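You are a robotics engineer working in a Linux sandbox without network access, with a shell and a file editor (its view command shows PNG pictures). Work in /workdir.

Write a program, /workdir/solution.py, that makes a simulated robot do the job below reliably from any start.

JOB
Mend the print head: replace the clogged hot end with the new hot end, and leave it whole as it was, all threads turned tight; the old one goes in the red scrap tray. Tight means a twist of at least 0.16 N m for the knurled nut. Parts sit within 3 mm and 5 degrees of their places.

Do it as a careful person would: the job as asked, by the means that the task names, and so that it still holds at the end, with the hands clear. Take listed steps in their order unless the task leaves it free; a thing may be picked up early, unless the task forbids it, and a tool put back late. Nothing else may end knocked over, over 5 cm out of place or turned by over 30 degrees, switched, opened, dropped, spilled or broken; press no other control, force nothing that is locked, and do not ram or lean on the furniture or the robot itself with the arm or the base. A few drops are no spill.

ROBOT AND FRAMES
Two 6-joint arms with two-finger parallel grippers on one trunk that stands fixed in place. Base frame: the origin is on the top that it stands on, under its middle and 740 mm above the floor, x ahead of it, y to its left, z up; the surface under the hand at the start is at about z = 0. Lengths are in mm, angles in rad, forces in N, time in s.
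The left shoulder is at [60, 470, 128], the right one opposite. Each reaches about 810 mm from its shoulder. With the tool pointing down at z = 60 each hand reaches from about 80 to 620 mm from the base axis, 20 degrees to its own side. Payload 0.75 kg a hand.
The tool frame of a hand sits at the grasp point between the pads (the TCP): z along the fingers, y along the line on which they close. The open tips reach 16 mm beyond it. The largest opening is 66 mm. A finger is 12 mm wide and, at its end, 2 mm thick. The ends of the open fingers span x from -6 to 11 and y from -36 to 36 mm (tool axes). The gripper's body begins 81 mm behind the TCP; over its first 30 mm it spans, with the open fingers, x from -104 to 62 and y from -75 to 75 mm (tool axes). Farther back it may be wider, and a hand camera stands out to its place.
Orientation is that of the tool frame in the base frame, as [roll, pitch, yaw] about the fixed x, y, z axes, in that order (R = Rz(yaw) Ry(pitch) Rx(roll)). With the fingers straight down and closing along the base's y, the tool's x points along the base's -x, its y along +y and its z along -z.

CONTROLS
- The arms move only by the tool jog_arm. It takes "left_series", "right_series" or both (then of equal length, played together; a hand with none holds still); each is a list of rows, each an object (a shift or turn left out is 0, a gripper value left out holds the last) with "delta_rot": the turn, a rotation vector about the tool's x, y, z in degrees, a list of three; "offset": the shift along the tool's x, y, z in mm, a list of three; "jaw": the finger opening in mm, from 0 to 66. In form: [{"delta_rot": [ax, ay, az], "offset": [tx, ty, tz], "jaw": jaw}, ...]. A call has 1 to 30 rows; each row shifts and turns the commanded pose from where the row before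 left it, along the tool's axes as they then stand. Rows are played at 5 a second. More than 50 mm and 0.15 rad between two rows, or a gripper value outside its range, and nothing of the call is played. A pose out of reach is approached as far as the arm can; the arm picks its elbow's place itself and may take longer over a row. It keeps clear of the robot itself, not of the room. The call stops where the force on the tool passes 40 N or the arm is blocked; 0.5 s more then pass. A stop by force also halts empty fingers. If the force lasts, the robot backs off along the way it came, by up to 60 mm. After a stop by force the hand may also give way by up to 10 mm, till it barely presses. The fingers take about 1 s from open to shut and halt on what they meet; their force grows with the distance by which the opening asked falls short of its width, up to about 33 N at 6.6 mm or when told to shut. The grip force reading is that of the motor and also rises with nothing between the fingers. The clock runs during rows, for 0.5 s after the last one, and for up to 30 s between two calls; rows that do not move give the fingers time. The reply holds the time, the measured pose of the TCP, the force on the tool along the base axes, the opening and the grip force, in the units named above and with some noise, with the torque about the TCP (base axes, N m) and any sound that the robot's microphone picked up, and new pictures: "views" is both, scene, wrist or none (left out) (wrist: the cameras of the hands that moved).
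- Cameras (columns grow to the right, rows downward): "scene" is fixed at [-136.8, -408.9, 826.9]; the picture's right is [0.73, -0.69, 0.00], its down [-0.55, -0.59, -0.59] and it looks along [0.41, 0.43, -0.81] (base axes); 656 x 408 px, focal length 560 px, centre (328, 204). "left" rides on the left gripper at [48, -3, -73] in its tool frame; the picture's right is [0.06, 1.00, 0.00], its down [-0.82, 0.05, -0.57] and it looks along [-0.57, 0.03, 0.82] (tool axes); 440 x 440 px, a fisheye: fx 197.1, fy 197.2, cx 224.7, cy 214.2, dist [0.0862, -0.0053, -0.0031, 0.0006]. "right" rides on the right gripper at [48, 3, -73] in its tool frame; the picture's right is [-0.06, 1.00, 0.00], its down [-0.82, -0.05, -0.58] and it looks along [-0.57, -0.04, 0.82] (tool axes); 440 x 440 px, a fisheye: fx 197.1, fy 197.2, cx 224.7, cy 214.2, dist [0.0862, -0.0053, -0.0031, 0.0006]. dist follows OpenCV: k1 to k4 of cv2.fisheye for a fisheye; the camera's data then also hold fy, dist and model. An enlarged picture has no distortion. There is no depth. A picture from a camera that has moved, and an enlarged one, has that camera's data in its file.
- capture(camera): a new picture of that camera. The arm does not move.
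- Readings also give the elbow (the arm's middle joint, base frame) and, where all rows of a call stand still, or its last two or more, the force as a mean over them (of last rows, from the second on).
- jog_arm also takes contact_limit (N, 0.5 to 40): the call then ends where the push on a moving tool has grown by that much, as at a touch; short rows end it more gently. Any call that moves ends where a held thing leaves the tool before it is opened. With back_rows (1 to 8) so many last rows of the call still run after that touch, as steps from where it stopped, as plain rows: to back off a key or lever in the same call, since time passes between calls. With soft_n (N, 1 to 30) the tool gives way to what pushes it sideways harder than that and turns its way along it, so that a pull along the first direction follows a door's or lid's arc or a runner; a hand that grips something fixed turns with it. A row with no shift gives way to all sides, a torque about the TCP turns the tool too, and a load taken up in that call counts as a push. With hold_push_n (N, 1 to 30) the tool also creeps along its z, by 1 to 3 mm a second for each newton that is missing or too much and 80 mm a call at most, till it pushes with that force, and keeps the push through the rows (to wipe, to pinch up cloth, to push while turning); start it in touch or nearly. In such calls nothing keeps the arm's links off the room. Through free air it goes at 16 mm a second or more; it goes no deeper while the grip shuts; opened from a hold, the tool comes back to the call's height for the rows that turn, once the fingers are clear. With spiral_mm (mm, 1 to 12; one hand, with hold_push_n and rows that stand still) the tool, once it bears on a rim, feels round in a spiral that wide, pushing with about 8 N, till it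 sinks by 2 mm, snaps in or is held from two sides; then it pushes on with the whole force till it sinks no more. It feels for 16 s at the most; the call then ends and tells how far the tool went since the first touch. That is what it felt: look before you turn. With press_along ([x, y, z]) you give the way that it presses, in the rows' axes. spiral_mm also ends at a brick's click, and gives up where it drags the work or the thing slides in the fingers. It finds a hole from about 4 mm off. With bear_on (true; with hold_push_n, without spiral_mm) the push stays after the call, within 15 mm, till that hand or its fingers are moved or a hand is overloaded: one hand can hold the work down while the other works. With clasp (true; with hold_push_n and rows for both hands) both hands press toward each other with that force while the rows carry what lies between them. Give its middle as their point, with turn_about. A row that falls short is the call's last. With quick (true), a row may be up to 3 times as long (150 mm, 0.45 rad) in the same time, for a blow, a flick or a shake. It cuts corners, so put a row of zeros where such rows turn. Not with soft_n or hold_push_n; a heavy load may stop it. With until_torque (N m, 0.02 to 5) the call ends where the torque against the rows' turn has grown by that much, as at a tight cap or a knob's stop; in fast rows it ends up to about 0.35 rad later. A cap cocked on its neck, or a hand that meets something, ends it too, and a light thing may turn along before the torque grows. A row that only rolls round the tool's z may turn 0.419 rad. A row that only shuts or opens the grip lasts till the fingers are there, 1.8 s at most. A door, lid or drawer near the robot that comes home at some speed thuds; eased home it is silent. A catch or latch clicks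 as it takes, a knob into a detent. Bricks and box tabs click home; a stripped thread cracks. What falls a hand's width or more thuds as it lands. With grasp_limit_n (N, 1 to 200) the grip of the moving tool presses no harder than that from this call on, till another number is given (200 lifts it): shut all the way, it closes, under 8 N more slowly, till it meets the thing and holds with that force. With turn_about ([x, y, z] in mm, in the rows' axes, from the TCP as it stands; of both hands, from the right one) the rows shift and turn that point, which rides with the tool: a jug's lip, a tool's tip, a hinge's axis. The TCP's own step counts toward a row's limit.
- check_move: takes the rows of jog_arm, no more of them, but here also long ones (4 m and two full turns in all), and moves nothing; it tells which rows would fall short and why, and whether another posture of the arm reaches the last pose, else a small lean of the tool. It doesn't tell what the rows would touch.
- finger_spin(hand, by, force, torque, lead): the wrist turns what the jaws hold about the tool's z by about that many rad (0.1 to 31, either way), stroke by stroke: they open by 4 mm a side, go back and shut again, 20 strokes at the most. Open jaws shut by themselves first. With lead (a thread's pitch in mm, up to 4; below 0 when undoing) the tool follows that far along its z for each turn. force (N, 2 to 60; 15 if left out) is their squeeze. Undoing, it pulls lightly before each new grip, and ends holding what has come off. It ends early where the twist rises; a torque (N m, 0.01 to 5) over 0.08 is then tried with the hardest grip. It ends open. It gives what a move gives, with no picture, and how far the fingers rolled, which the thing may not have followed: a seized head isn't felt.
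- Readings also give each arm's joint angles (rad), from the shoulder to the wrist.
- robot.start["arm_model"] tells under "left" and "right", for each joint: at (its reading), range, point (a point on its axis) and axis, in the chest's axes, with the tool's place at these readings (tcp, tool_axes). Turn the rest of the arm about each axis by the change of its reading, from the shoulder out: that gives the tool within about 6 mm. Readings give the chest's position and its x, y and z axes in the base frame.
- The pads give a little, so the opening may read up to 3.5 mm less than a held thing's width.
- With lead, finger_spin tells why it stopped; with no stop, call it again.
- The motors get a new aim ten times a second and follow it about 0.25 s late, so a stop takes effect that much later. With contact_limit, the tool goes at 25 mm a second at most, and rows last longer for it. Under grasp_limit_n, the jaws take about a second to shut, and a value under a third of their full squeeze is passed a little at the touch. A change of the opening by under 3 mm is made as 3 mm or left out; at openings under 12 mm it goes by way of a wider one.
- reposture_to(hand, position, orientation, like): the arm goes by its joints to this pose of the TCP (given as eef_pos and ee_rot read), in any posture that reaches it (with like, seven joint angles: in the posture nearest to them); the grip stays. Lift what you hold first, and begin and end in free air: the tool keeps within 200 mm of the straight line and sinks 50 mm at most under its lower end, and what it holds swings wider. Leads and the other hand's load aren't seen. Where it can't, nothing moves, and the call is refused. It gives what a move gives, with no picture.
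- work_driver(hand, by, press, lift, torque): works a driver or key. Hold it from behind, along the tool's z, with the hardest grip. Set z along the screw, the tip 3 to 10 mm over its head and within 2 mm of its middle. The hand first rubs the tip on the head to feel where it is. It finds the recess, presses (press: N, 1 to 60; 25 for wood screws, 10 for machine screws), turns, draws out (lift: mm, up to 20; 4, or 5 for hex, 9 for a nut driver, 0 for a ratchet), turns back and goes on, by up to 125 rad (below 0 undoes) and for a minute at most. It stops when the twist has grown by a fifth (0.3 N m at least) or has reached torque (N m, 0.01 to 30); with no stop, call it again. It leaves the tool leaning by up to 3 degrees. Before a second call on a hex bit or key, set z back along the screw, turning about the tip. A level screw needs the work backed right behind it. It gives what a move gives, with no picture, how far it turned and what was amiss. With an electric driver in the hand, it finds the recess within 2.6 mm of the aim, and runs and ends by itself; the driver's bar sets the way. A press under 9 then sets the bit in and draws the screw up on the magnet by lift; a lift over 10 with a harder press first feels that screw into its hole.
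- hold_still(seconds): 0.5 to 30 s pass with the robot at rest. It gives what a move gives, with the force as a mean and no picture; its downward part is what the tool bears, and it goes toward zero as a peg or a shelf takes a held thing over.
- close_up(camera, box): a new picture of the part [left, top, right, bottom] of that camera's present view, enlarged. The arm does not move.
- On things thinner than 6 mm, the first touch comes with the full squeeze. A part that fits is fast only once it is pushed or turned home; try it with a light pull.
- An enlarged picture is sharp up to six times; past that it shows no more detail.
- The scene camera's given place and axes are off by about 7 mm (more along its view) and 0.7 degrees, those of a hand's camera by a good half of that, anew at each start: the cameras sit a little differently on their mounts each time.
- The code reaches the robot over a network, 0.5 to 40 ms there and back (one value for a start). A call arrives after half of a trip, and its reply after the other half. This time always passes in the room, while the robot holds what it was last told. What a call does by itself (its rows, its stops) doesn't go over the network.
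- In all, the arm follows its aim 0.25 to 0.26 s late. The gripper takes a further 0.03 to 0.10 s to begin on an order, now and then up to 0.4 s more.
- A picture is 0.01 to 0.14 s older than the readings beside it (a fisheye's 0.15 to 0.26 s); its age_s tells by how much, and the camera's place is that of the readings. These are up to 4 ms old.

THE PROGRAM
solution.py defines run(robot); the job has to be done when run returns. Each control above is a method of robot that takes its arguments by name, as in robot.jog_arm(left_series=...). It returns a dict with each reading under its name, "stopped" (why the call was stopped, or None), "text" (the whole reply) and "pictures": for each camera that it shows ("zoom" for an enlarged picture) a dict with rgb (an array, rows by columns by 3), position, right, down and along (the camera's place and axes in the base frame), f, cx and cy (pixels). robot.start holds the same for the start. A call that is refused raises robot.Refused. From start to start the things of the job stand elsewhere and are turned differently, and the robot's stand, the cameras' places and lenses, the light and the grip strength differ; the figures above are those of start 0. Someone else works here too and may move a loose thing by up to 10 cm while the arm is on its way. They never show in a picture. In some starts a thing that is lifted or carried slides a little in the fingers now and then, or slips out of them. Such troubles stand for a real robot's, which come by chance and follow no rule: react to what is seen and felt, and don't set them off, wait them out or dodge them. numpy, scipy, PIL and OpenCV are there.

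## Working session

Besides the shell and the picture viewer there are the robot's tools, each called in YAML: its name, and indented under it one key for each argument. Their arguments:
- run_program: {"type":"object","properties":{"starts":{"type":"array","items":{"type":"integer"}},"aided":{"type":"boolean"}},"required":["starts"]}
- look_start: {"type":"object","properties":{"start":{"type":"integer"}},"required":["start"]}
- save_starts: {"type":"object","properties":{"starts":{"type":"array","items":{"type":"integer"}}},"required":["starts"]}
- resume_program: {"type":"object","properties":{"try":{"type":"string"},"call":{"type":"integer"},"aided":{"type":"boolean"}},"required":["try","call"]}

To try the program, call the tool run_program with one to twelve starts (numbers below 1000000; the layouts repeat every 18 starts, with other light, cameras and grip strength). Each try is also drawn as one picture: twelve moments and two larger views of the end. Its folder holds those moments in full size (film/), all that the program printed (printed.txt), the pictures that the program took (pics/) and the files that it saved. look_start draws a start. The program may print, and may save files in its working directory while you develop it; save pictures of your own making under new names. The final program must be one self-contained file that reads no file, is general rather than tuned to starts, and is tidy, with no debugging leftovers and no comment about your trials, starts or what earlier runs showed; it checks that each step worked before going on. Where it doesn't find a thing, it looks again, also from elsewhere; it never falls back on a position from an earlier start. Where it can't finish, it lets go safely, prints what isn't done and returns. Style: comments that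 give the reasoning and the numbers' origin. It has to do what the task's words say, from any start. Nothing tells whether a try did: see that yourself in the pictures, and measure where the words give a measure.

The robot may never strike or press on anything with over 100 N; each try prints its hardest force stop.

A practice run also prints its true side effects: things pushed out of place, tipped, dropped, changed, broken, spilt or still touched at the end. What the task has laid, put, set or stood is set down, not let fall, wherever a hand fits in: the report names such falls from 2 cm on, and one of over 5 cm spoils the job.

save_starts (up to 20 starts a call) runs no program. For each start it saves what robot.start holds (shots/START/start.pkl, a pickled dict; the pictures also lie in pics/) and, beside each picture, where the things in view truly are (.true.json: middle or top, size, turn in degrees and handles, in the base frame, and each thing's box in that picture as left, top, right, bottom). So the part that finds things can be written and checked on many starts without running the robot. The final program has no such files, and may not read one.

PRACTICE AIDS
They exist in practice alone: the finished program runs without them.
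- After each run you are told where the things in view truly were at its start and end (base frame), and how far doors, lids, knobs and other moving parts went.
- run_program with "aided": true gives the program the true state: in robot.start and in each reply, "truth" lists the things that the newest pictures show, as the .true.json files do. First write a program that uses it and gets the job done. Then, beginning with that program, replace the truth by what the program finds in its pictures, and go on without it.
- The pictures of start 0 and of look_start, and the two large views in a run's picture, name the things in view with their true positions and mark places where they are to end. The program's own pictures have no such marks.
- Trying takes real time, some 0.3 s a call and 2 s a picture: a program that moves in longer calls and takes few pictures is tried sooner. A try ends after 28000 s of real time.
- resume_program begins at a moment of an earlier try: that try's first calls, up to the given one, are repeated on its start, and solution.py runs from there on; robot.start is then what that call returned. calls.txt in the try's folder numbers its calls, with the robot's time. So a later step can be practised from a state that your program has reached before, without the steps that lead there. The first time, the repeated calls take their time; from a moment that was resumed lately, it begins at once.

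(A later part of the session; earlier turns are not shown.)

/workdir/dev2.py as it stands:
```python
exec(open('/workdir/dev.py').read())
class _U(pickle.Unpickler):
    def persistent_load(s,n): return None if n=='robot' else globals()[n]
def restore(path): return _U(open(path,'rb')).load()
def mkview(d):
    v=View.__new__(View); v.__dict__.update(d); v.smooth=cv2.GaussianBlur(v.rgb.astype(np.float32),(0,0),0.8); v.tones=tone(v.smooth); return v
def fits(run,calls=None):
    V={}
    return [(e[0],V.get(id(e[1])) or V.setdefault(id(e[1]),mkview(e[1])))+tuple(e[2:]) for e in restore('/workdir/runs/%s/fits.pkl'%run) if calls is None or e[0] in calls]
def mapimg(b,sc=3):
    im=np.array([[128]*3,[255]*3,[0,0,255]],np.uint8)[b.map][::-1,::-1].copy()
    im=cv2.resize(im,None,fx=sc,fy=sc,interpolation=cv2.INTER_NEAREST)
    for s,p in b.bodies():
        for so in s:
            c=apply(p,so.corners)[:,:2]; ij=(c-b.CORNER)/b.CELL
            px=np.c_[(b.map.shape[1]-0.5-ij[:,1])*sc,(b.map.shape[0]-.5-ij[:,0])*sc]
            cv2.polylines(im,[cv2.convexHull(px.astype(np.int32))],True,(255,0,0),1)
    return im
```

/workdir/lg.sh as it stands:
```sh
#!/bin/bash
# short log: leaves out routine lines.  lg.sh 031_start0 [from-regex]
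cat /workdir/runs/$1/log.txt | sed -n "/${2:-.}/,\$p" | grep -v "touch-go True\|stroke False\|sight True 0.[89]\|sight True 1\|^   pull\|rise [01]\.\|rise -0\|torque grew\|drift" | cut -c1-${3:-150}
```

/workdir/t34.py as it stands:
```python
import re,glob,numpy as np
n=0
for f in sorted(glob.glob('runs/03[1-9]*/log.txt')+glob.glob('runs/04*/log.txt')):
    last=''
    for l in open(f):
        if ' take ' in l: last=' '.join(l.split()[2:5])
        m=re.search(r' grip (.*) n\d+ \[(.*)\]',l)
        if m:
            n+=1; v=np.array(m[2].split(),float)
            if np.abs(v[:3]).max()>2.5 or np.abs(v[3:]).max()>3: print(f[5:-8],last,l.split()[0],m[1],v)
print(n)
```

run_program:
  starts: [106,107,108,109,110,111,112,113,114,115,116,117]

```text
start 106: the program ran to its end; ended at 1114 s after 661 calls; force stops 0; side effects: none; picture: runs/042_start106/film.png
truly, at the start (base frame, mm): new hot end middle [320.0, -92.0, 17.0], turned -89.0 degrees; extruder middle [248.0, -90.0, 94.0], turned -90.0 degrees; knurled nut middle [241.0, -62.0, 116.0], turned -90.0 degrees; knurled nut middle [241.0, -118.0, 116.0], turned -90.0 degrees; scrap top [256.0, -265.0, 4.0], turned -87.0 degrees; gearbox base middle [299.0, 490.0, 32.0], turned -90.0 degrees; sun gear middle [365.0, 365.0, 24.0], turned -72.0 degrees; brass bush middle [304.0, 361.0, 11.0], turned -76.0 degrees; red scrap tray middle [256.0, -265.0, 16.0], turned -87.0 degrees; print head leaflet middle [469.0, -189.0, 133.0], turned -93.0 degrees; large bearing middle [235.0, 365.0, 4.0], turned -97.0 degrees; brass bush middle [303.0, 300.0, 11.0], turned -109.0 degrees; thumb nut middle [430.0, 362.0, 8.0], turned -90.0 degrees; brass bush middle [237.0, 300.0, 11.0],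 turned -109.0 degrees; thumb nut middle [366.0, 300.0, 8.0], turned -90.0 degrees; ring gear middle [278.0, 678.0, 14.0], turned -108.0 degrees
truly, at the end (base frame, mm): new hot end middle [241.0, -90.0, 55.0], turned 14.0 degrees; extruder middle [248.0, -90.0, 94.0], turned -90.0 degrees; knurled nut middle [241.0, -62.0, 116.0], turned 113.0 degrees; knurled nut middle [241.0, -118.0, 116.0], turned 112.0 degrees; clogged hot end middle [255.0, -255.0, 16.0], turned 152.0 degrees; scrap top [256.0, -265.0, 4.0], turned -87.0 degrees; sun gear middle [365.0, 365.0, 24.0], turned -72.0 degrees; brass bush middle [304.0, 361.0, 11.0], turned -76.0 degrees; thumb nut middle [430.0, 362.0, 8.0], turned -90.0 degrees; gearbox base middle [299.0, 490.0, 32.0], turned -90.0 degrees; print head leaflet middle [469.0, -189.0, 133.0], turned -93.0 degrees; thumb nut middle [366.0, 300.0, 8.0], turned -90.0 degrees; brass bush middle [303.0, 300.0, 11.0], turned -109.0 degrees; large bearing middle [235.0, 365.0, 4.0], turned -97.0 degrees; large bearing middle [438.0, 300.0, 4.0], turned -83.0 degrees; gearbox leaflet middle [625.0, 490.0, 133.0], turned -90.0 degrees
trying again: the new hot end is not to be seen
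nut tightened to 0.28 N m
nut tightened to 0.27 N m
the print head is mended

start 107: the program ran to its end; ended at 915 s after 591 calls; force stops 0; side effects: none; picture: runs/042_start107/film.png
truly, at the start (base frame, mm): new hot end middle [130.0, -18.0, 12.0], turned -41.0 degrees; extruder middle [248.0, -40.0, 94.0], turned -90.0 degrees; knurled nut middle [241.0, -12.0, 116.0], turned -90.0 degrees; knurled nut middle [241.0, -68.0, 116.0], turned -90.0 degrees; scrap top [256.0, -215.0, 4.0], turned -87.0 degrees; print head leaflet middle [436.0, -155.0, 133.0], turned -86.0 degrees; red scrap tray middle [256.0, -215.0, 16.0], turned -87.0 degrees; spacer middle [303.0, 218.0, 6.0], turned -99.0 degrees; planet gear middle [234.0, 221.0, 11.0], turned -72.0 degrees; spacer middle [372.0, 217.0, 6.0], turned -101.0 degrees; crank middle [438.0, 209.0, 16.0], turned -82.0 degrees; planet gear middle [302.0, 286.0, 11.0], turned -77.0 degrees; planet gear middle [239.0, 287.0, 11.0], turned -115.0 degrees; spacer middle [371.0, 284.0, 6.0], turned -92.0 degrees; thumb nut middle [437.0, 280.0, 8.0], turned -90.0 degrees; brass bush middle [303.0, 350.0, 11.0], turned -109.0 degrees
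truly, at the end (base frame, mm): new hot end middle [241.0, -40.0, 55.0], turned -168.0 degrees; extruder middle [248.0, -40.0, 94.0], turned -90.0 degrees; knurled nut middle [241.0, -12.0, 116.0], turned 98.0 degrees; knurled nut middle [241.0, -68.0, 116.0], turned 104.0 degrees; clogged hot end middle [261.0, -206.0, 16.0], turned 35.0 degrees; scrap top [256.0, -215.0, 4.0], turned -87.0 degrees; brass bush middle [304.0, 411.0, 11.0], turned -76.0 degrees; brass bush middle [303.0, 350.0, 11.0], turned -109.0 degrees; large bearing middle [438.0, 350.0, 4.0], turned -83.0 degrees; gearbox base middle [299.0, 540.0, 32.0], turned -90.0 degrees; large bearing middle [235.0, 415.0, 4.0], turned -97.0 degrees; brass bush middle [237.0, 350.0, 11.0], turned -109.0 degrees; spacer middle [371.0, 284.0, 6.0], turned -92.0 degrees; planet gear middle [302.0, 286.0, 11.0], turned -77.0 degrees; print head leaflet middle [436.0, -155.0, 133.0], turned -86.0 degrees; thumb nut middle [437.0, 280.0, 8.0], turned -90.0 degrees
nut tightened to 0.28 N m
nut tightened to 0.26 N m
the print head is mended

start 108: the program ran to its end; ended at 821 s after 541 calls; force stops 0; side effects: none; picture: runs/042_start108/film.png
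truly, at the start (base frame, mm): new hot end middle [278.0, 55.0, 12.0], turned 71.0 degrees; extruder middle [198.0, -40.0, 94.0], turned -90.0 degrees; knurled nut middle [191.0, -12.0, 116.0], turned -90.0 degrees; knurled nut middle [191.0, -68.0, 116.0], turned -90.0 degrees; scrap top [206.0, -215.0, 4.0], turned -87.0 degrees; print head leaflet middle [499.0, -132.0, 133.0], turned -99.0 degrees; red scrap tray middle [206.0, -215.0, 16.0], turned -87.0 degrees; spacer middle [322.0, 217.0, 6.0], turned -101.0 degrees; spacer middle [253.0, 218.0, 6.0], turned -99.0 degrees; crank middle [388.0, 209.0, 16.0], turned -82.0 degrees; planet gear middle [184.0, 221.0, 11.0], turned -72.0 degrees; planet gear middle [252.0, 286.0, 11.0], turned -77.0 degrees; spacer middle [321.0, 284.0, 6.0], turned -92.0 degrees; thumb nut middle [387.0, 280.0, 8.0], turned -90.0 degrees; planet gear middle [189.0, 287.0, 11.0], turned -115.0 degrees; brass bush middle [253.0, 350.0, 11.0], turned -109.0 degrees
truly, at the end (base frame, mm): new hot end middle [191.0, -40.0, 55.0], turned -9.0 degrees; extruder middle [198.0, -40.0, 94.0], turned -90.0 degrees; knurled nut middle [191.0, -12.0, 116.0], turned 90.0 degrees; knurled nut middle [191.0, -68.0, 116.0], turned 89.0 degrees; clogged hot end middle [204.0, -206.0, 16.0], turned 50.0 degrees; scrap top [206.0, -215.0, 4.0], turned -87.0 degrees; gearbox leaflet middle [574.0, 540.0, 133.0], turned -90.0 degrees; thumb nut middle [380.0, 412.0, 8.0], turned -90.0 degrees; sun gear middle [315.0, 415.0, 24.0], turned -72.0 degrees; large bearing middle [388.0, 350.0, 4.0], turned -83.0 degrees; thumb nut middle [316.0, 350.0, 8.0], turned -90.0 degrees; thumb nut middle [387.0, 280.0, 8.0], turned -90.0 degrees; brass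 bush middle [254.0, 411.0, 11.0], turned -76.0 degrees; spacer middle [321.0, 284.0, 6.0], turned -92.0 degrees; brass bush middle [253.0, 350.0, 11.0], turned -109.0 degrees; planet gear middle [252.0, 286.0, 11.0], turned -77.0 degrees
nut tightened to 0.30 N m
nut tightened to 0.29 N m
the print head is mended

start 109: the program ran to its end; ended at 956 s after 599 calls; force stops 0; side effects: none; picture: runs/042_start109/film.png
truly, at the start (base frame, mm): new hot end middle [260.0, 49.0, 12.0], turned 128.0 degrees; extruder middle [248.0, -40.0, 94.0], turned -90.0 degrees; knurled nut middle [241.0, -12.0, 116.0], turned -90.0 degrees; knurled nut middle [241.0, -68.0, 116.0], turned -90.0 degrees; scrap top [256.0, -215.0, 4.0], turned -87.0 degrees; spacer middle [303.0, 217.0, 6.0], turned -99.0 degrees; planet gear middle [234.0, 221.0, 11.0], turned -73.0 degrees; red scrap tray middle [256.0, -215.0, 16.0], turned -87.0 degrees; spacer middle [372.0, 217.0, 6.0], turned -101.0 degrees; crank middle [438.0, 209.0, 16.0], turned -82.0 degrees; planet gear middle [302.0, 286.0, 11.0], turned -77.0 degrees; planet gear middle [239.0, 287.0, 11.0], turned -115.0 degrees; spacer middle [371.0, 284.0, 6.0], turned -92.0 degrees; print head leaflet middle [566.0, -91.0, 133.0], turned -103.0 degrees; thumb nut middle [437.0, 280.0, 8.0], turned -90.0 degrees; brass bush middle [303.0, 350.0, 11.0], turned -109.0 degrees
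truly, at the end (base frame, mm): new hot end middle [241.0, -40.0, 55.0], turned -162.0 degrees; extruder middle [248.0, -40.0, 94.0], turned -90.0 degrees; knurled nut middle [241.0, -12.0, 116.0], turned 56.0 degrees; knurled nut middle [241.0, -68.0, 116.0], turned 30.0 degrees; clogged hot end middle [252.0, -208.0, 16.0], turned 159.0 degrees; scrap top [256.0, -215.0, 4.0], turned -87.0 degrees; sun gear middle [365.0, 415.0, 24.0], turned -72.0 degrees; thumb nut middle [431.0, 412.0, 8.0], turned -90.0 degrees; thumb nut middle [366.0, 350.0, 8.0], turned -90.0 degrees; large bearing middle [438.0, 350.0, 4.0], turned -83.0 degrees; brass bush middle [305.0, 411.0, 11.0], turned -76.0 degrees; brass bush middle [303.0, 350.0, 11.0], turned -109.0 degrees; thumb nut middle [437.0, 280.0, 8.0], turned -90.0 degrees; spacer middle [371.0, 284.0, 6.0], turned -92.0 degrees; gearbox leaflet middle [625.0, 540.0, 133.0], turned -90.0 degrees; planet gear middle [302.0, 286.0, 11.0], turned -77.0 degrees
trying again: the extruder slipped out of the fingers
nut tightened to 0.22 N m
nut tightened to 0.25 N m
the print head is mended

start 110: the program ran to its end; ended at 871 s after 558 calls; force stops 0; side effects: none; picture: runs/042_start110/film.png
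truly, at the start (base frame, mm): new hot end middle [117.0, 96.0, 12.0], turned -8.0 degrees; extruder middle [248.0, -40.0, 94.0], turned -90.0 degrees; knurled nut middle [241.0, -12.0, 116.0], turned -90.0 degrees; knurled nut middle [241.0, -68.0, 116.0], turned -90.0 degrees; scrap top [256.0, -215.0, 4.0], turned -87.0 degrees; red scrap tray middle [256.0, -215.0, 16.0], turned -87.0 degrees; print head leaflet middle [501.0, -161.0, 133.0], turned -102.0 degrees; spacer middle [303.0, 218.0, 6.0], turned -99.0 degrees; planet gear middle [234.0, 221.0, 11.0], turned -72.0 degrees; spacer middle [372.0, 217.0, 6.0], turned -101.0 degrees; crank middle [438.0, 209.0, 16.0], turned -82.0 degrees; planet gear middle [302.0, 286.0, 11.0], turned -77.0 degrees; planet gear middle [239.0, 287.0, 11.0], turned -115.0 degrees; spacer middle [371.0, 284.0, 6.0], turned -92.0 degrees; thumb nut middle [437.0, 280.0, 8.0], turned -90.0 degrees; brass bush middle [303.0, 350.0, 11.0], turned -109.0 degrees
truly, at the end (base frame, mm): new hot end middle [241.0, -40.0, 55.0], turned 15.0 degrees; extruder middle [248.0, -40.0, 94.0], turned -90.0 degrees; knurled nut middle [241.0, -12.0, 116.0], turned 0.0 degrees; knurled nut middle [241.0, -68.0, 116.0], turned 91.0 degrees; clogged hot end middle [265.0, -205.0, 16.0], turned 12.0 degrees; scrap top [256.0, -214.0, 4.0], turned -87.0 degrees; sun gear middle [365.0, 415.0, 24.0], turned -72.0 degrees; brass bush middle [304.0, 411.0, 11.0], turned -76.0 degrees; thumb nut middle [366.0, 350.0, 8.0], turned -90.0 degrees; thumb nut middle [430.0, 412.0, 8.0], turned -90.0 degrees; brass bush middle [303.0, 350.0, 11.0], turned -109.0 degrees; large bearing middle [438.0, 350.0, 4.0], turned -83.0 degrees; large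 bearing middle [235.0, 415.0, 4.0], turned -97.0 degrees; gearbox base middle [299.0, 540.0, 32.0], turned -90.0 degrees; brass bush middle [237.0, 350.0, 11.0], turned -109.0 degrees; spacer middle [371.0, 284.0, 6.0], turned -92.0 degrees
nut tightened to 0.30 N m
nut tightened to 0.27 N m
the print head is mended

start 111: the program ran to its end; ended at 853 s after 544 calls; force stops 0; side effects: none; picture: runs/042_start111/film.png
truly, at the start (base frame, mm): new hot end middle [286.0, 130.0, 12.0], turned 145.0 degrees; extruder middle [248.0, -40.0, 94.0], turned -90.0 degrees; knurled nut middle [241.0, -12.0, 116.0], turned -90.0 degrees; knurled nut middle [241.0, -68.0, 116.0], turned -90.0 degrees; scrap top [256.0, -215.0, 4.0], turned -87.0 degrees; print head leaflet middle [460.0, -51.0, 133.0], turned -92.0 degrees; red scrap tray middle [256.0, -215.0, 16.0], turned -87.0 degrees; spacer middle [303.0, 218.0, 6.0], turned -99.0 degrees; planet gear middle [234.0, 221.0, 11.0], turned -72.0 degrees; spacer middle [372.0, 217.0, 6.0], turned -101.0 degrees; crank middle [438.0, 209.0, 16.0], turned -82.0 degrees; planet gear middle [302.0, 286.0, 11.0], turned -77.0 degrees; planet gear middle [239.0, 287.0, 11.0], turned -115.0 degrees; spacer middle [371.0, 284.0, 6.0], turned -92.0 degrees; thumb nut middle [437.0, 280.0, 8.0], turned -90.0 degrees; brass bush middle [303.0, 350.0, 11.0], turned -109.0 degrees
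truly, at the end (base frame, mm): new hot end middle [241.0, -40.0, 55.0], turned 10.0 degrees; extruder middle [248.0, -40.0, 94.0], turned -90.0 degrees; knurled nut middle [241.0, -12.0, 116.0], turned -149.0 degrees; knurled nut middle [241.0, -68.0, 116.0], turned 95.0 degrees; clogged hot end middle [249.0, -206.0, 16.0], turned 170.0 degrees; scrap top [256.0, -215.0, 4.0], turned -87.0 degrees; sun gear middle [365.0, 415.0, 24.0], turned -72.0 degrees; thumb nut middle [366.0, 350.0, 8.0], turned -90.0 degrees; thumb nut middle [430.0, 412.0, 8.0], turned -90.0 degrees; large bearing middle [438.0, 350.0, 4.0], turned -83.0 degrees; planet gear middle [302.0, 286.0, 11.0], turned -77.0 degrees; spacer middle [371.0, 284.0, 6.0], turned -92.0 degrees; thumb nut middle [437.0, 280.0, 8.0], turned -90.0 degrees; planet gear middle [239.0, 287.0, 11.0], turned -115.0 degrees; gearbox leaflet middle [624.0, 540.0, 133.0], turned -90.0 degrees; spacer middle [372.0, 217.0, 6.0], turned -101.0 degrees
nut tightened to 0.23 N m
nut tightened to 0.30 N m
the print head is mended

start 112: the program ran to its end; ended at 920 s after 578 calls; force stops 0; side effects: none; picture: runs/042_start112/film.png
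truly, at the start (base frame, mm): new hot end middle [128.0, -141.0, 12.0], turned -143.0 degrees; extruder middle [248.0, -90.0, 94.0], turned -90.0 degrees; knurled nut middle [241.0, -62.0, 116.0], turned -90.0 degrees; knurled nut middle [241.0, -118.0, 116.0], turned -90.0 degrees; scrap top [269.0, -208.0, 4.0], turned -176.0 degrees; gearbox base middle [299.0, 490.0, 32.0], turned -90.0 degrees; sun gear middle [365.0, 365.0, 24.0], turned -72.0 degrees; brass bush middle [304.0, 361.0, 11.0], turned -76.0 degrees; large bearing middle [235.0, 365.0, 4.0], turned -97.0 degrees; brass bush middle [303.0, 300.0, 11.0], turned -109.0 degrees; thumb nut middle [430.0, 362.0, 8.0], turned -90.0 degrees; brass bush middle [237.0, 300.0, 11.0], turned -109.0 degrees; thumb nut middle [366.0, 300.0, 8.0], turned -90.0 degrees; ring gear middle [278.0, 678.0, 14.0], turned -108.0 degrees; large bearing middle [438.0, 300.0, 4.0], turned -83.0 degrees; planet gear middle [302.0, 236.0, 11.0], turned -77.0 degrees
truly, at the end (base frame, mm): new hot end middle [241.0, -90.0, 55.0], turned -179.0 degrees; extruder middle [248.0, -90.0, 94.0], turned -90.0 degrees; knurled nut middle [241.0, -62.0, 116.0], turned -31.0 degrees; knurled nut middle [241.0, -118.0, 116.0], turned 70.0 degrees; clogged hot end middle [279.0, -208.0, 16.0], turned -54.0 degrees; scrap top [269.0, -208.0, 4.0], turned -176.0 degrees; brass bush middle [304.0, 361.0, 11.0], turned -76.0 degrees; gearbox base middle [299.0, 490.0, 32.0], turned -90.0 degrees; gearbox leaflet middle [625.0, 490.0, 133.0], turned -90.0 degrees; large bearing middle [438.0, 300.0, 4.0], turned -83.0 degrees; large bearing middle [235.0, 365.0, 4.0], turned -97.0 degrees; brass bush middle [237.0, 300.0, 11.0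], turned -109.0 degrees; spacer middle [371.0, 234.0, 6.0], turned -92.0 degrees; thumb nut middle [437.0, 230.0, 8.0], turned -90.0 degrees; planet gear middle [302.0, 236.0, 11.0], turned -77.0 degrees; planet gear middle [239.0, 237.0, 11.0], turned -115.0 degrees
nut tightened to 0.26 N m
trying again: there is no room to grip the knurled nut
nut tightened to 0.30 N m
the print head is mended

start 113: the program ran to its end; ended at 786 s after 503 calls; force stops 0; side effects: none; picture: runs/042_start113/film.png
truly, at the start (base frame, mm): new hot end middle [299.0, 89.0, 12.0], turned -92.0 degrees; extruder middle [198.0, -90.0, 94.0], turned -90.0 degrees; knurled nut middle [191.0, -62.0, 116.0], turned -90.0 degrees; knurled nut middle [191.0, -118.0, 116.0], turned -90.0 degrees; scrap top [206.0, -265.0, 4.0], turned -87.0 degrees; gearbox base middle [249.0, 490.0, 32.0], turned -90.0 degrees; sun gear middle [315.0, 365.0, 24.0], turned -72.0 degrees; brass bush middle [255.0, 361.0, 11.0], turned -76.0 degrees; red scrap tray middle [206.0, -265.0, 16.0], turned -87.0 degrees; thumb nut middle [381.0, 362.0, 8.0], turned -90.0 degrees; large bearing middle [185.0, 365.0, 4.0], turned -97.0 degrees; thumb nut middle [316.0, 300.0, 8.0], turned -90.0 degrees; print head leaflet middle [486.0, -152.0, 133.0], turned -92.0 degrees; gearbox leaflet middle [575.0, 490.0, 133.0], turned -90.0 degrees; brass bush middle [253.0, 300.0, 11.0], turned -109.0 degrees; large bearing middle [388.0, 300.0, 4.0], turned -83.0 degrees
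truly, at the end (base frame, mm): new hot end middle [191.0, -90.0, 55.0], turned -2.0 degrees; extruder middle [198.0, -90.0, 94.0], turned -90.0 degrees; knurled nut middle [191.0, -62.0, 116.0], turned 99.0 degrees; knurled nut middle [191.0, -118.0, 116.0], turned 37.0 degrees; clogged hot end middle [201.0, -256.0, 16.0], turned 169.0 degrees; scrap top [206.0, -265.0, 4.0], turned -87.0 degrees; sun gear middle [315.0, 365.0, 24.0], turned -72.0 degrees; thumb nut middle [381.0, 362.0, 8.0], turned -90.0 degrees; gearbox leaflet middle [575.0, 490.0, 133.0], turned -90.0 degrees; brass bush middle [255.0, 361.0, 11.0], turned -76.0 degrees; gearbox base middle [249.0, 490.0, 32.0], turned -90.0 degrees; thumb nut middle [316.0, 300.0, 8.0], turned -90.0 degrees; large bearing middle [388.0, 300.0, 4.0], turned -83.0 degrees; brass bush middle [253.0, 300.0, 11.0], turned -109.0 degrees; print head leaflet middle [486.0, -152.0, 133.0], turned -92.0 degrees; large bearing middle [185.0, 365.0, 4.0], turned -97.0 degrees
nut tightened to 0.25 N m
nut tightened to 0.27 N m
the print head is mended

start 114: the program ran to its end; ended at 908 s after 586 calls; force stops 0; side effects: none; picture: runs/042_start114/film.png
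truly, at the start (base frame, mm): new hot end middle [142.0, -53.0, 12.0], turned -134.0 degrees; extruder middle [248.0, -90.0, 94.0], turned -90.0 degrees; knurled nut middle [241.0, -62.0, 116.0], turned -90.0 degrees; knurled nut middle [241.0, -118.0, 116.0], turned -90.0 degrees; scrap top [256.0, -265.0, 4.0], turned -87.0 degrees; sun gear middle [365.0, 365.0, 24.0], turned -72.0 degrees; gearbox base middle [299.0, 490.0, 32.0], turned -90.0 degrees; thumb nut middle [431.0, 362.0, 8.0], turned -90.0 degrees; gearbox leaflet middle [625.0, 490.0, 133.0], turned -90.0 degrees; brass bush middle [305.0, 361.0, 11.0], turned -76.0 degrees; thumb nut middle [366.0, 300.0, 8.0], turned -90.0 degrees; large bearing middle [438.0, 300.0, 4.0], turned -83.0 degrees; brass bush middle [303.0, 300.0, 11.0], turned -109.0 degrees; red scrap tray middle [256.0, -265.0, 16.0], turned -87.0 degrees; large bearing middle [235.0, 365.0, 4.0], turned -97.0 degrees; top bridge middle [436.0, 680.0, 4.0], turned -70.0 degrees
truly, at the end (base frame, mm): new hot end middle [241.0, -90.0, 55.0], turned -174.0 degrees; extruder middle [248.0, -90.0, 94.0], turned -90.0 degrees; knurled nut middle [241.0, -62.0, 116.0], turned -131.0 degrees; knurled nut middle [241.0, -118.0, 116.0], turned 84.0 degrees; clogged hot end middle [259.0, -257.0, 16.0], turned 35.0 degrees; scrap top [256.0, -265.0, 4.0], turned -87.0 degrees; sun gear middle [365.0, 365.0, 24.0], turned -72.0 degrees; brass bush middle [305.0, 361.0, 11.0], turned -76.0 degrees; thumb nut middle [431.0, 362.0, 8.0], turned -90.0 degrees; gearbox base middle [299.0, 490.0, 32.0], turned -90.0 degrees; brass bush middle [303.0, 300.0, 11.0], turned -109.0 degrees; large bearing middle [235.0, 365.0, 4.0], turned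 -97.0 degrees; large bearing middle [438.0, 300.0, 4.0], turned -83.0 degrees; gearbox leaflet middle [625.0, 490.0, 133.0], turned -90.0 degrees; brass bush middle [237.0, 300.0, 11.0], turned -109.0 degrees; spacer middle [371.0, 234.0, 6.0], turned -92.0 degrees
nut tightened to 0.36 N m
nut tightened to 0.27 N m
the print head is mended

start 115: the program ran to its end; ended at 858 s after 542 calls; force stops 0; side effects: none; picture: runs/042_start115/film.png
truly, at the start (base frame, mm): new hot end middle [137.0, 69.0, 12.0], turned 72.0 degrees; extruder middle [248.0, -90.0, 94.0], turned -90.0 degrees; knurled nut middle [241.0, -62.0, 116.0], turned -90.0 degrees; knurled nut middle [241.0, -118.0, 116.0], turned -90.0 degrees; scrap top [256.0, -265.0, 4.0], turned -87.0 degrees; sun gear middle [365.0, 365.0, 24.0], turned -72.0 degrees; gearbox base middle [299.0, 490.0, 32.0], turned -90.0 degrees; thumb nut middle [431.0, 362.0, 8.0], turned -90.0 degrees; red scrap tray middle [256.0, -265.0, 16.0], turned -87.0 degrees; gearbox leaflet middle [625.0, 490.0, 133.0], turned -90.0 degrees; brass bush middle [305.0, 361.0, 11.0], turned -76.0 degrees; thumb nut middle [366.0, 300.0, 8.0], turned -90.0 degrees; large bearing middle [438.0, 300.0, 4.0], turned -83.0 degrees; brass bush middle [303.0, 300.0, 11.0], turned -109.0 degrees; large bearing middle [235.0, 365.0, 4.0], turned -97.0 degrees; print head leaflet middle [551.0, -117.0, 133.0], turned -73.0 degrees
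truly, at the end (base frame, mm): new hot end middle [241.0, -90.0, 55.0], turned 170.0 degrees; extruder middle [248.0, -90.0, 94.0], turned -90.0 degrees; knurled nut middle [241.0, -62.0, 116.0], turned 39.0 degrees; knurled nut middle [241.0, -118.0, 116.0], turned 99.0 degrees; clogged hot end middle [256.0, -255.0, 16.0], turned 151.0 degrees; scrap top [256.0, -265.0, 4.0], turned -87.0 degrees; thumb nut middle [431.0, 362.0, 8.0], turned -90.0 degrees; brass bush middle [305.0, 361.0, 11.0], turned -76.0 degrees; gearbox base middle [299.0, 490.0, 32.0], turned -90.0 degrees; thumb nut middle [366.0, 300.0, 8.0], turned -90.0 degrees; brass bush middle [303.0, 300.0, 11.0], turned -109.0 degrees; large bearing middle [438.0, 300.0, 4.0], turned -83.0 degrees; gearbox leaflet middle [625.0, 490.0, 133.0], turned -90.0 degrees; large bearing middle [235.0, 365.0, 4.0], turned -97.0 degrees; brass bush middle [237.0, 300.0, 11.0], turned -109.0 degrees; red scrap tray middle [256.0, -265.0, 16.0], turned -87.0 degrees
nut tightened to 0.21 N m
nut tightened to 0.24 N m
the print head is mended

start 116: the program ran to its end; ended at 1061 s after 656 calls; force stops 0; side effects: none; picture: runs/042_start116/film.png
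truly, at the start (base frame, mm): new hot end middle [95.0, 92.0, 12.0], turned -8.0 degrees; extruder middle [198.0, -40.0, 94.0], turned -90.0 degrees; knurled nut middle [191.0, -12.0, 116.0], turned -90.0 degrees; knurled nut middle [191.0, -68.0, 116.0], turned -90.0 degrees; scrap top [206.0, -215.0, 4.0], turned -87.0 degrees; print head leaflet middle [399.0, -151.0, 133.0], turned -89.0 degrees; red scrap tray middle [206.0, -215.0, 16.0], turned -87.0 degrees; spacer middle [322.0, 217.0, 6.0], turned -101.0 degrees; spacer middle [253.0, 218.0, 6.0], turned -99.0 degrees; crank middle [388.0, 209.0, 16.0], turned -82.0 degrees; planet gear middle [184.0, 221.0, 11.0], turned -72.0 degrees; planet gear middle [252.0, 286.0, 11.0], turned -77.0 degrees; spacer middle [321.0, 284.0, 6.0], turned -92.0 degrees; thumb nut middle [387.0, 280.0, 8.0], turned -90.0 degrees; planet gear middle [189.0, 287.0, 11.0], turned -115.0 degrees; brass bush middle [253.0, 350.0, 11.0], turned -109.0 degrees
truly, at the end (base frame, mm): new hot end middle [191.0, -40.0, 55.0], turned 2.0 degrees; extruder middle [198.0, -40.0, 94.0], turned -90.0 degrees; knurled nut middle [191.0, -12.0, 116.0], turned 78.0 degrees; knurled nut middle [191.0, -68.0, 116.0], turned 112.0 degrees; clogged hot end middle [209.0, -206.0, 16.0], turned 34.0 degrees; scrap top [206.0, -215.0, 4.0], turned -87.0 degrees; thumb nut middle [316.0, 350.0, 8.0], turned -90.0 degrees; thumb nut middle [387.0, 280.0, 8.0], turned -90.0 degrees; spacer middle [321.0, 284.0, 6.0], turned -92.0 degrees; print head leaflet middle [399.0, -151.0, 133.0], turned -89.0 degrees; planet gear middle [252.0, 286.0, 11.0], turned -77.0 degrees; crank middle [388.0, 209.0, 16.0], turned -82.0 degrees; large bearing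 middle [185.0, 415.0, 4.0], turned -97.0 degrees; brass bush middle [187.0, 350.0, 11.0], turned -109.0 degrees; spacer middle [322.0, 217.0, 6.0], turned -101.0 degrees; planet gear middle [189.0, 287.0, 11.0], turned -115.0 degrees
nut tightened to 0.28 N m
nut tightened to 0.26 N m
the print head is mended

start 117: the program ran to its end; ended at 819 s after 523 calls; force stops 0; side effects: none; picture: runs/042_start117/film.png
truly, at the start (base frame, mm): new hot end middle [258.0, 20.0, 12.0], turned 115.0 degrees; extruder middle [198.0, -140.0, 94.0], turned -90.0 degrees; knurled nut middle [191.0, -112.0, 116.0], turned -90.0 degrees; knurled nut middle [191.0, -168.0, 116.0], turned -90.0 degrees; scrap top [206.0, -315.0, 4.0], turned -87.0 degrees; gearbox leaflet middle [575.0, 440.0, 133.0], turned -90.0 degrees; gearbox base middle [249.0, 440.0, 32.0], turned -90.0 degrees; thumb nut middle [381.0, 312.0, 8.0], turned -90.0 degrees; red scrap tray middle [206.0, -315.0, 16.0], turned -87.0 degrees; sun gear middle [315.0, 315.0, 24.0], turned -72.0 degrees; top bridge middle [386.0, 630.0, 4.0], turned -70.0 degrees; print head leaflet middle [399.0, -216.0, 133.0], turned -90.0 degrees; brass bush middle [255.0, 311.0, 11.0], turned -76.0 degrees; large bearing middle [388.0, 250.0, 4.0], turned -83.0 degrees; ring gear middle [229.0, 628.0, 14.0], turned -108.0 degrees; thumb nut middle [316.0, 250.0, 8.0], turned -90.0 degrees
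truly, at the end (base frame, mm): new hot end middle [191.0, -140.0, 55.0], turned 24.0 degrees; extruder middle [198.0, -140.0, 94.0], turned -90.0 degrees; knurled nut middle [191.0, -112.0, 116.0], turned 94.0 degrees; knurled nut middle [191.0, -168.0, 116.0], turned 103.0 degrees; clogged hot end middle [213.0, -307.0, 16.0], turned 13.0 degrees; scrap top [206.0, -315.0, 4.0], turned -87.0 degrees; print head leaflet middle [399.0, -216.0, 133.0], turned -90.0 degrees; gearbox leaflet middle [575.0, 440.0, 133.0], turned -90.0 degrees; sun gear middle [315.0, 315.0, 24.0], turned -72.0 degrees; thumb nut middle [381.0, 312.0, 8.0], turned -90.0 degrees; gearbox base middle [249.0, 440.0, 32.0], turned -90.0 degrees; brass bush middle [255.0, 311.0, 11.0], turned -76.0 degrees; red scrap tray middle [206.0, -315.0, 16.0], turned -87.0 degrees; thumb nut middle [316.0, 250.0, 8.0], turned -90.0 degrees; large bearing middle [388.0, 250.0, 4.0], turned -83.0 degrees; brass bush middle [253.0, 250.0, 11.0], turned -109.0 degrees
nut tightened to 0.25 N m
nut tightened to 0.21 N m
the print head is mended
```

```bash
cd /workdir; ./lg.sh 042_start106 "== s5" | head -64; echo; ./lg.sh 042_start112 "== s8" | head -14
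```

```text
== s5 call 249 t 392
  252 sight True 0.79 n75 [ 0.5 -0.5 -0.  -0.1 -0.1 -0. ]
  253 measure new hot end 0.40 n72 [-0.8  2.9 -1.4 -0.2  0.2 -3.5]
  259 measure new hot end 0.20 n26 [  4.  -10.3   2.4   1.1  -1.5 -13.6]
  263 measure new hot end 0.34 n35 [-1.3  0.4 -1.3 -0.   5.5  1.1]
  267 measure new hot end 0.84 n65 [ 7.2 -0.2  3.  -0.2 12.8  1.8]
  275 measure new hot end 0.60 n61 [-0.6 -3.3 -0.4  0.2 -2.2  4.5]
  280 measure new hot end 0.41 n38 [ 4.6 -1.2  0.4  3.2  6.8 -4.1]
PRINT 293 trying again: the new hot end is not to be seen
  299 measure new hot end 0.18 n24 [ 2.7 -6.1  4.8  1.9 -4.1 -8.1]
  304 measure new hot end 0.69 n112 [  1.1  11.9   5.2  -5.2  12.  -12.5]
  308 measure new hot end 0.28 n31 [-0.5  0.2 -0.6 -0.2  2.7  0.2]
  310 sight True 0.78 n78 [-0.2 -0.1 -0.1  0.  -0.  -0.1]
  312 measure new hot end 0.67 n109 [ 3.4 -0.3  1.4  0.1  9.8  2. ]
  314 sight True 0.66 n76 [-0.1  0.1 -0.6 -0.   0.  -0. ]
  315 measure new hot end 0.67 n128 [-0.8 -1.2  6.1 -0.1  0.3 -0.1]
  317 measure new hot end 0.71 n145 [ 0.3 -0.1 -0.1  0.   1.2  0.3]
  323 take right new hot end w20.5 cost 1.0 at [ 314. -100.   25.]
  328 grip 0.95 0.94 0.95 0.57 0.95 n143 [-0.2  0.2  0.   0.   0.1 -0.2]
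  332 release new hot end at [133.4  82.   13.6]
  333 measure new hot end 0.78 n157 [-0.8  1.2  0.3 -0.4  0.5  0.5]
  337 measure new hot end 0.85 n140 [-0.8 -0.7 -1.4  0.   0.   0.1]
  339 measure new hot end 0.85 n156 [-0.5  0.1  0.3 -0.   0.1 -0. ]
  341 take left new hot end w14.4 cost 0.0 at [131.  83.  13.]
  343 grip 0.77 0.80 0.81 0.73 0.38 n60 [ 0.6 -0.5 -0.3  0.1  0.4 -0.4]
  347 grip 0.40 0.50 0.72 0.31 0.77 n108 [-0.5  0.1  4.2 -0.1 -5.1  0.2]
  350 grip 0.72 0.74 0.76 0.75 0.65 n91 [-0.   0.   0.   0.   0.1 -0.1]
  361 settle False 6 [-1.4 -0.8 -0.3]
   sink 25.8: 28.4 [ 0.1 -1.3  4.6]
   sink 18.6: 21.4 [ 0.8 -4.1  4. ]
   sink 11.4: 14.2 [ 0.5 -5.1  3.9]
   sink 4.2: 10.3 [ 1.5 -3.4  6.7]
   sink -3.0: 3.2 [ 0.  -3.2  6.2]
  370 release new hot end at [254.9 -98.5  76.9]
== s6 call 375 t 708
  378 measure extruder 0.94 n188 [-0.5 -0.2 -0.3 -0.2 -0.1 -0. ]
  380 measure extruder 0.95 n198 [ 0.1 -0.1  0.1 -0.   0.   0. ]
  382 take right extruder w55.4 cost 0.0 at [120. -96.  -0.]
  386 grip 0.36 1.00 1.00 0.87 1.00 n184 [-0.2  0.2  4.6 -0.1  0.2 -0.2]
   sink 33.8: 32.8 [0.6 0.2 2.1]
   sink 24.6: 23.8 [1.  1.  2.6]
   sink 15.4: 12.9 [-1.2 -0.8  0.5]
   sink 6.2: 4.5 [-0.5  1.5  2.3]
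   sink -3.0: 0.0 [ 0.5  3.5 13.1]
  397 release extruder at [255.7 -95.3  76. ]
== s7 call 400 t 741
  403 measure knurled nut 0.87 n125 [-1.  -0.  -1.3  0.3  0.   0. ]
  405 measure knurled nut 0.89 n179 [ 0.1 -0.4  0.5 -0.3 -0.   0. ]
  410 take right knurled nut w23.4 cost 0.0 at [162.   1.  -1.]
  415 grip 0.86 0.86 0.86 0.86 0.89 n122 [-0.1  0.1 -0.   0.1 -0.  -0.1]
   off stud [-0.58 -0.42  3.8 ]
   off stud [-0.34 -0.84  3.13]
   stroke True left 0.10 twist -0.309
  502 settle False 4 [ 1.1 -0.8  1.6]
  525 BIG miss [ 0.7  1.8  9.5  1.1 -0.5  1.1] F [ 0.4 -0.3 -3.9] q [ 1.11  0.16  1.57 -0.06  1.42  0.22] way [ 0.5 -1.  -1.  -0.5  1.   0.5] sag [-3.
PRINT 525 nut tightened to 0.28 N m
== s8 call 525 t 923
  527 sight False 1.00 n27 [ 0.2  0.4 -0.  -0.1 -0.  -0.2]
  528 measure knurled nut 0.90 n125 [-0.7 -0.4 -1.  -0.2  0.1  0. ]
  530 measure knurled nut 0.87 n166 [-0.5 -0.1  0.2 -0.1 -0.1  0. ]
  534 take right knurled nut w23.4 cost 0.0 at [ 151. -203.   -2.]
  538 grip 0.89 0.89 0.89 0.89 0.89 n130 [ 0.2  0.1  0.1  0.   0.  -0. ]
   off stud [-0.14 -0.12  3.93]
   off stud [ 0.03 -0.02  3.33]

== s8 call 411 t 678
PRINT 411 trying again: there is no room to grip the knurled nut
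  413 sight False 0.92 n19 [-0.4 -0.   0.3  0.1 -0.1  0. ]
  415 measure knurled nut 0.94 n67 [ 0.2  0.1 -0.6  0.  -0.   0. ]
  417 sight False 0.91 n22 [-0. -0.  0.  0. -0.  0.]
  419 measure knurled nut 0.97 n107 [ 0.2  0.  -0.8  0.   0.   0. ]
  422 sight False 0.00 n0 [-0. -0.  0.  0. -0.  0.]
  423 measure knurled nut 0.93 n134 [-1.6 -0.3 -0.2  0.1  0.3  0. ]
  425 measure knurled nut 0.92 n183 [ 0.7 -0.2  0.6 -0.  -0.1  0. ]
  433 take right knurled nut w23.6 cost 0.0 at [  90. -227.   -1.]
  437 grip 0.89 0.87 0.89 0.88 0.89 n133 [-0.3 -0.1 -0.4  0.1  0.  -0.1]
  440 settle False 3 [-0.2 -1.2 -2.4]
   off stud [0.29 0.15 2.93]
   off stud [-0.08  0.88  2.03]
```

```bash
cd /workdir && ./lg.sh 042_start109 | grep -B6 -A32 "slipped"; python3 t34.py | grep 042_ | cut -c1-150
```

```text
  198 grip 0.92 0.89 0.89 0.89 0.90 n131 [ 0.1  0.1  0.3  0.  -0.1  0.1]
  203 release knurled nut at [ 139.6 -179.2    1.2]
  204 measure knurled nut 0.86 n141 [-0.7 -0.3 -1.  -0.2  0.2 -0. ]
== s3 call 204 t 322
  210 take right extruder w55.4 cost 0.0 at [232. -39.  76.]
   STOP 211 stopped in row 8 (right hand): the held thing left the tool; the commanded pose is now the measured one [3.0, 6.2, 2.1] [-0.01, 0.05, -0.0
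PRINT 211 trying again: the extruder slipped out of the fingers
  213 sight True 0.75 n320 [-0.2 -0.  -0.2  0.1 -0.2  0. ]
  223 take right extruder w55.4 cost 0.0 at [232. -39.  76.]
  227 grip 1.00 1.00 1.00 1.00 1.00 n215 [ 0.   0.1 -0.  -0.1 -0.1 -0.2]
  231 release extruder at [122.5 -76.1   0.2]
  232 measure extruder 0.96 n192 [-0.1 -0.2  0.6 -0.2  0.1 -0. ]
== s4 call 232 t 370
  241 take right clogged hot end w14.4 cost 0.0 at [232. -39.  76.]
  246 measure scrap tray 0.98 n181 [-1.5  0.6  1.6  0.   0.   0. ]
  247 grip 0.54 0.61 0.63 0.56 0.63 n127 [-0.8  0.1  0.6 -0.   0.7  0.1]
  252 release clogged hot end at [ 252.4 -227.8   17.4]
  253 measure clogged hot end 0.56 n124 [-3.8  0.7 -3.6  5.1  0.3 -1.8]
== s5 call 253 t 409
  257 measure new hot end 0.80 n142 [-0.9 -0.3 -0.   0.   0.1  0.2]
  259 measure new hot end 0.83 n166 [ 0.1  0.2  0.8 -0.1  0.2 -0. ]
  270 settle False 6 [ 0.3  1.2 -0.3]
  271 take left new hot end w20.7 cost 2.1 at [229.  40.  14.]
  275 grip 0.87 0.92 0.91 0.91 0.91 n129 [-0.2 -0.   0.3  0.   0.6  0.1]
  280 release new hot end at [104.3 148.3  13.6]
  281 measure new hot end 0.85 n158 [-6.7 -3.2 -1.1  0.  -0.4  2.8]
  283 sight False 0.00 n0 [-0.1 -0.2  0.   0.   0.   0. ]
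  284 measure new hot end 0.86 n139 [ 1.6 -0.3  0.4 -0.5  0.1 -0.2]
  286 measure new hot end 0.83 n163 [-0.  -0.  -0.4 -0.1 -0.1  0. ]
  290 take left new hot end w14.4 cost 0.0 at [ 99. 145.  13.]
  292 grip 0.45 0.81 0.78 0.49 0.50 n91 [ 2.6 -0.1 -0.   0.   0.2  0.1]
  295 grip 0.78 0.80 0.79 0.80 0.75 n142 [-0.4  0.1 -0.  -0.   0.   0.1]
  298 grip 0.75 0.77 0.75 0.78 0.78 n131 [-0.   0.  -0.   0.1 -0.1 -0.1]
   sink 25.8: 26.8 [-0.5 -1.1  3.7]
   sink 18.6: 20.8 [ 1.  -1.9  4. ]
   sink 11.4: 14.1 [ 1.9 -2.1  3.8]
   sink 4.2: 6.6 [ 0.9 -1.2  4.3]
   sink -3.0: 0.7 [ 1.  -0.6  5.5]
  309 release new hot end at [232.6 -39.6  76.7]
042_start106 left new hot 347 0.40 0.50 0.72 0.31 0.77 [-0.5  0.1  4.2 -0.1 -5.1  0.2]
042_start106 right extruder w55.4 386 0.36 1.00 1.00 0.87 1.00 [-0.2  0.2  4.6 -0.1  0.2 -0.2]
042_start109 left new hot 292 0.45 0.81 0.78 0.49 0.50 [ 2.6 -0.1 -0.   0.   0.2  0.1]
042_start109 right knurled nut 469 0.72 0.90 0.90 0.90 0.92 [-0.2  0.   3.8 -0.1 -0.1  0.2]
042_start113 left new hot 222 0.41 0.79 0.79 0.75 0.39 [ 3.8  0.4  0.8 -0.4  0.7  1.2]
042_start116 right knurled nut 505 0.63 0.75 0.78 0.78 0.78 [-1.3 -0.   2.6  0.1 -0.7 -0.1]
042_start117 right extruder w55.2 178 0.91 0.95 0.96 0.96 0.96 [ 0.2  0.4  3.5 -0.3  0.1  0.2]
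```

```bash
cd /workdir && cat t31.py; grep "measure new\|== s1" runs/042_start106/log.txt | head -8; python3 t31.py 042_start106:253 042_start106:259 042_start106:267 042_start106:275 042_start106:304 042_start106:315
```

```text
exec(open('dev2.py').read())
ims=[]
for a in sys.argv[1:]:
    run,call=a.split(':'); F=fits(run,[int(call)])
    f=max(F,key=lambda f:f[-1]); v=f[1]
    sc=420/max(v.size); raw=cv2.resize(v.rgb[...,::-1],None,fx=sc,fy=sc); o=overlay(v,[(f[2],f[7])],f[5]); o=cv2.resize(o,None,fx=sc,fy=sc)
    ims+=[raw,o]; print(a,f[-2:],v.size)
tile(ims,4)
  10 measure new hot end 0.91 n44 [  6.9  10.1   2.8  -5.3  14.7 -10.3]
  12 measure new hot end 0.21 n26 [ 2.8  4.   3.8  0.7 -1.5  4.4]
  23 measure new hot end 0.75 n61 [ 0.   1.4 -0.6  0.3 -0.  -2. ]
== s1 call 23 t 31
  253 measure new hot end 0.40 n72 [-0.8  2.9 -1.4 -0.2  0.2 -3.5]
  259 measure new hot end 0.20 n26 [  4.  -10.3   2.4   1.1  -1.5 -13.6]
  263 measure new hot end 0.34 n35 [-1.3  0.4 -1.3 -0.   5.5  1.1]
  267 measure new hot end 0.84 n65 [ 7.2 -0.2  3.  -0.2 12.8  1.8]
042_start106:253 (np.float64(0.41746664909673686), np.float64(79.74577523642851)) [440 440]
042_start106:259 (np.float64(0.1389054455239809), np.float64(18.517013081851175)) [440 440]
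042_start106:267 (np.float64(0.7717491748309946), np.float64(48.21035863416344)) [440 440]
042_start106:275 (np.float64(0.6016289734387382), np.float64(62.087964012542756)) [440 440]
042_start106:304 (np.float64(0.6855275897854991), np.float64(112.5081584221738)) [440 440]
042_start106:315 (np.float64(0.6497469068064098), np.float64(125.48346568113733)) [440 440]
```

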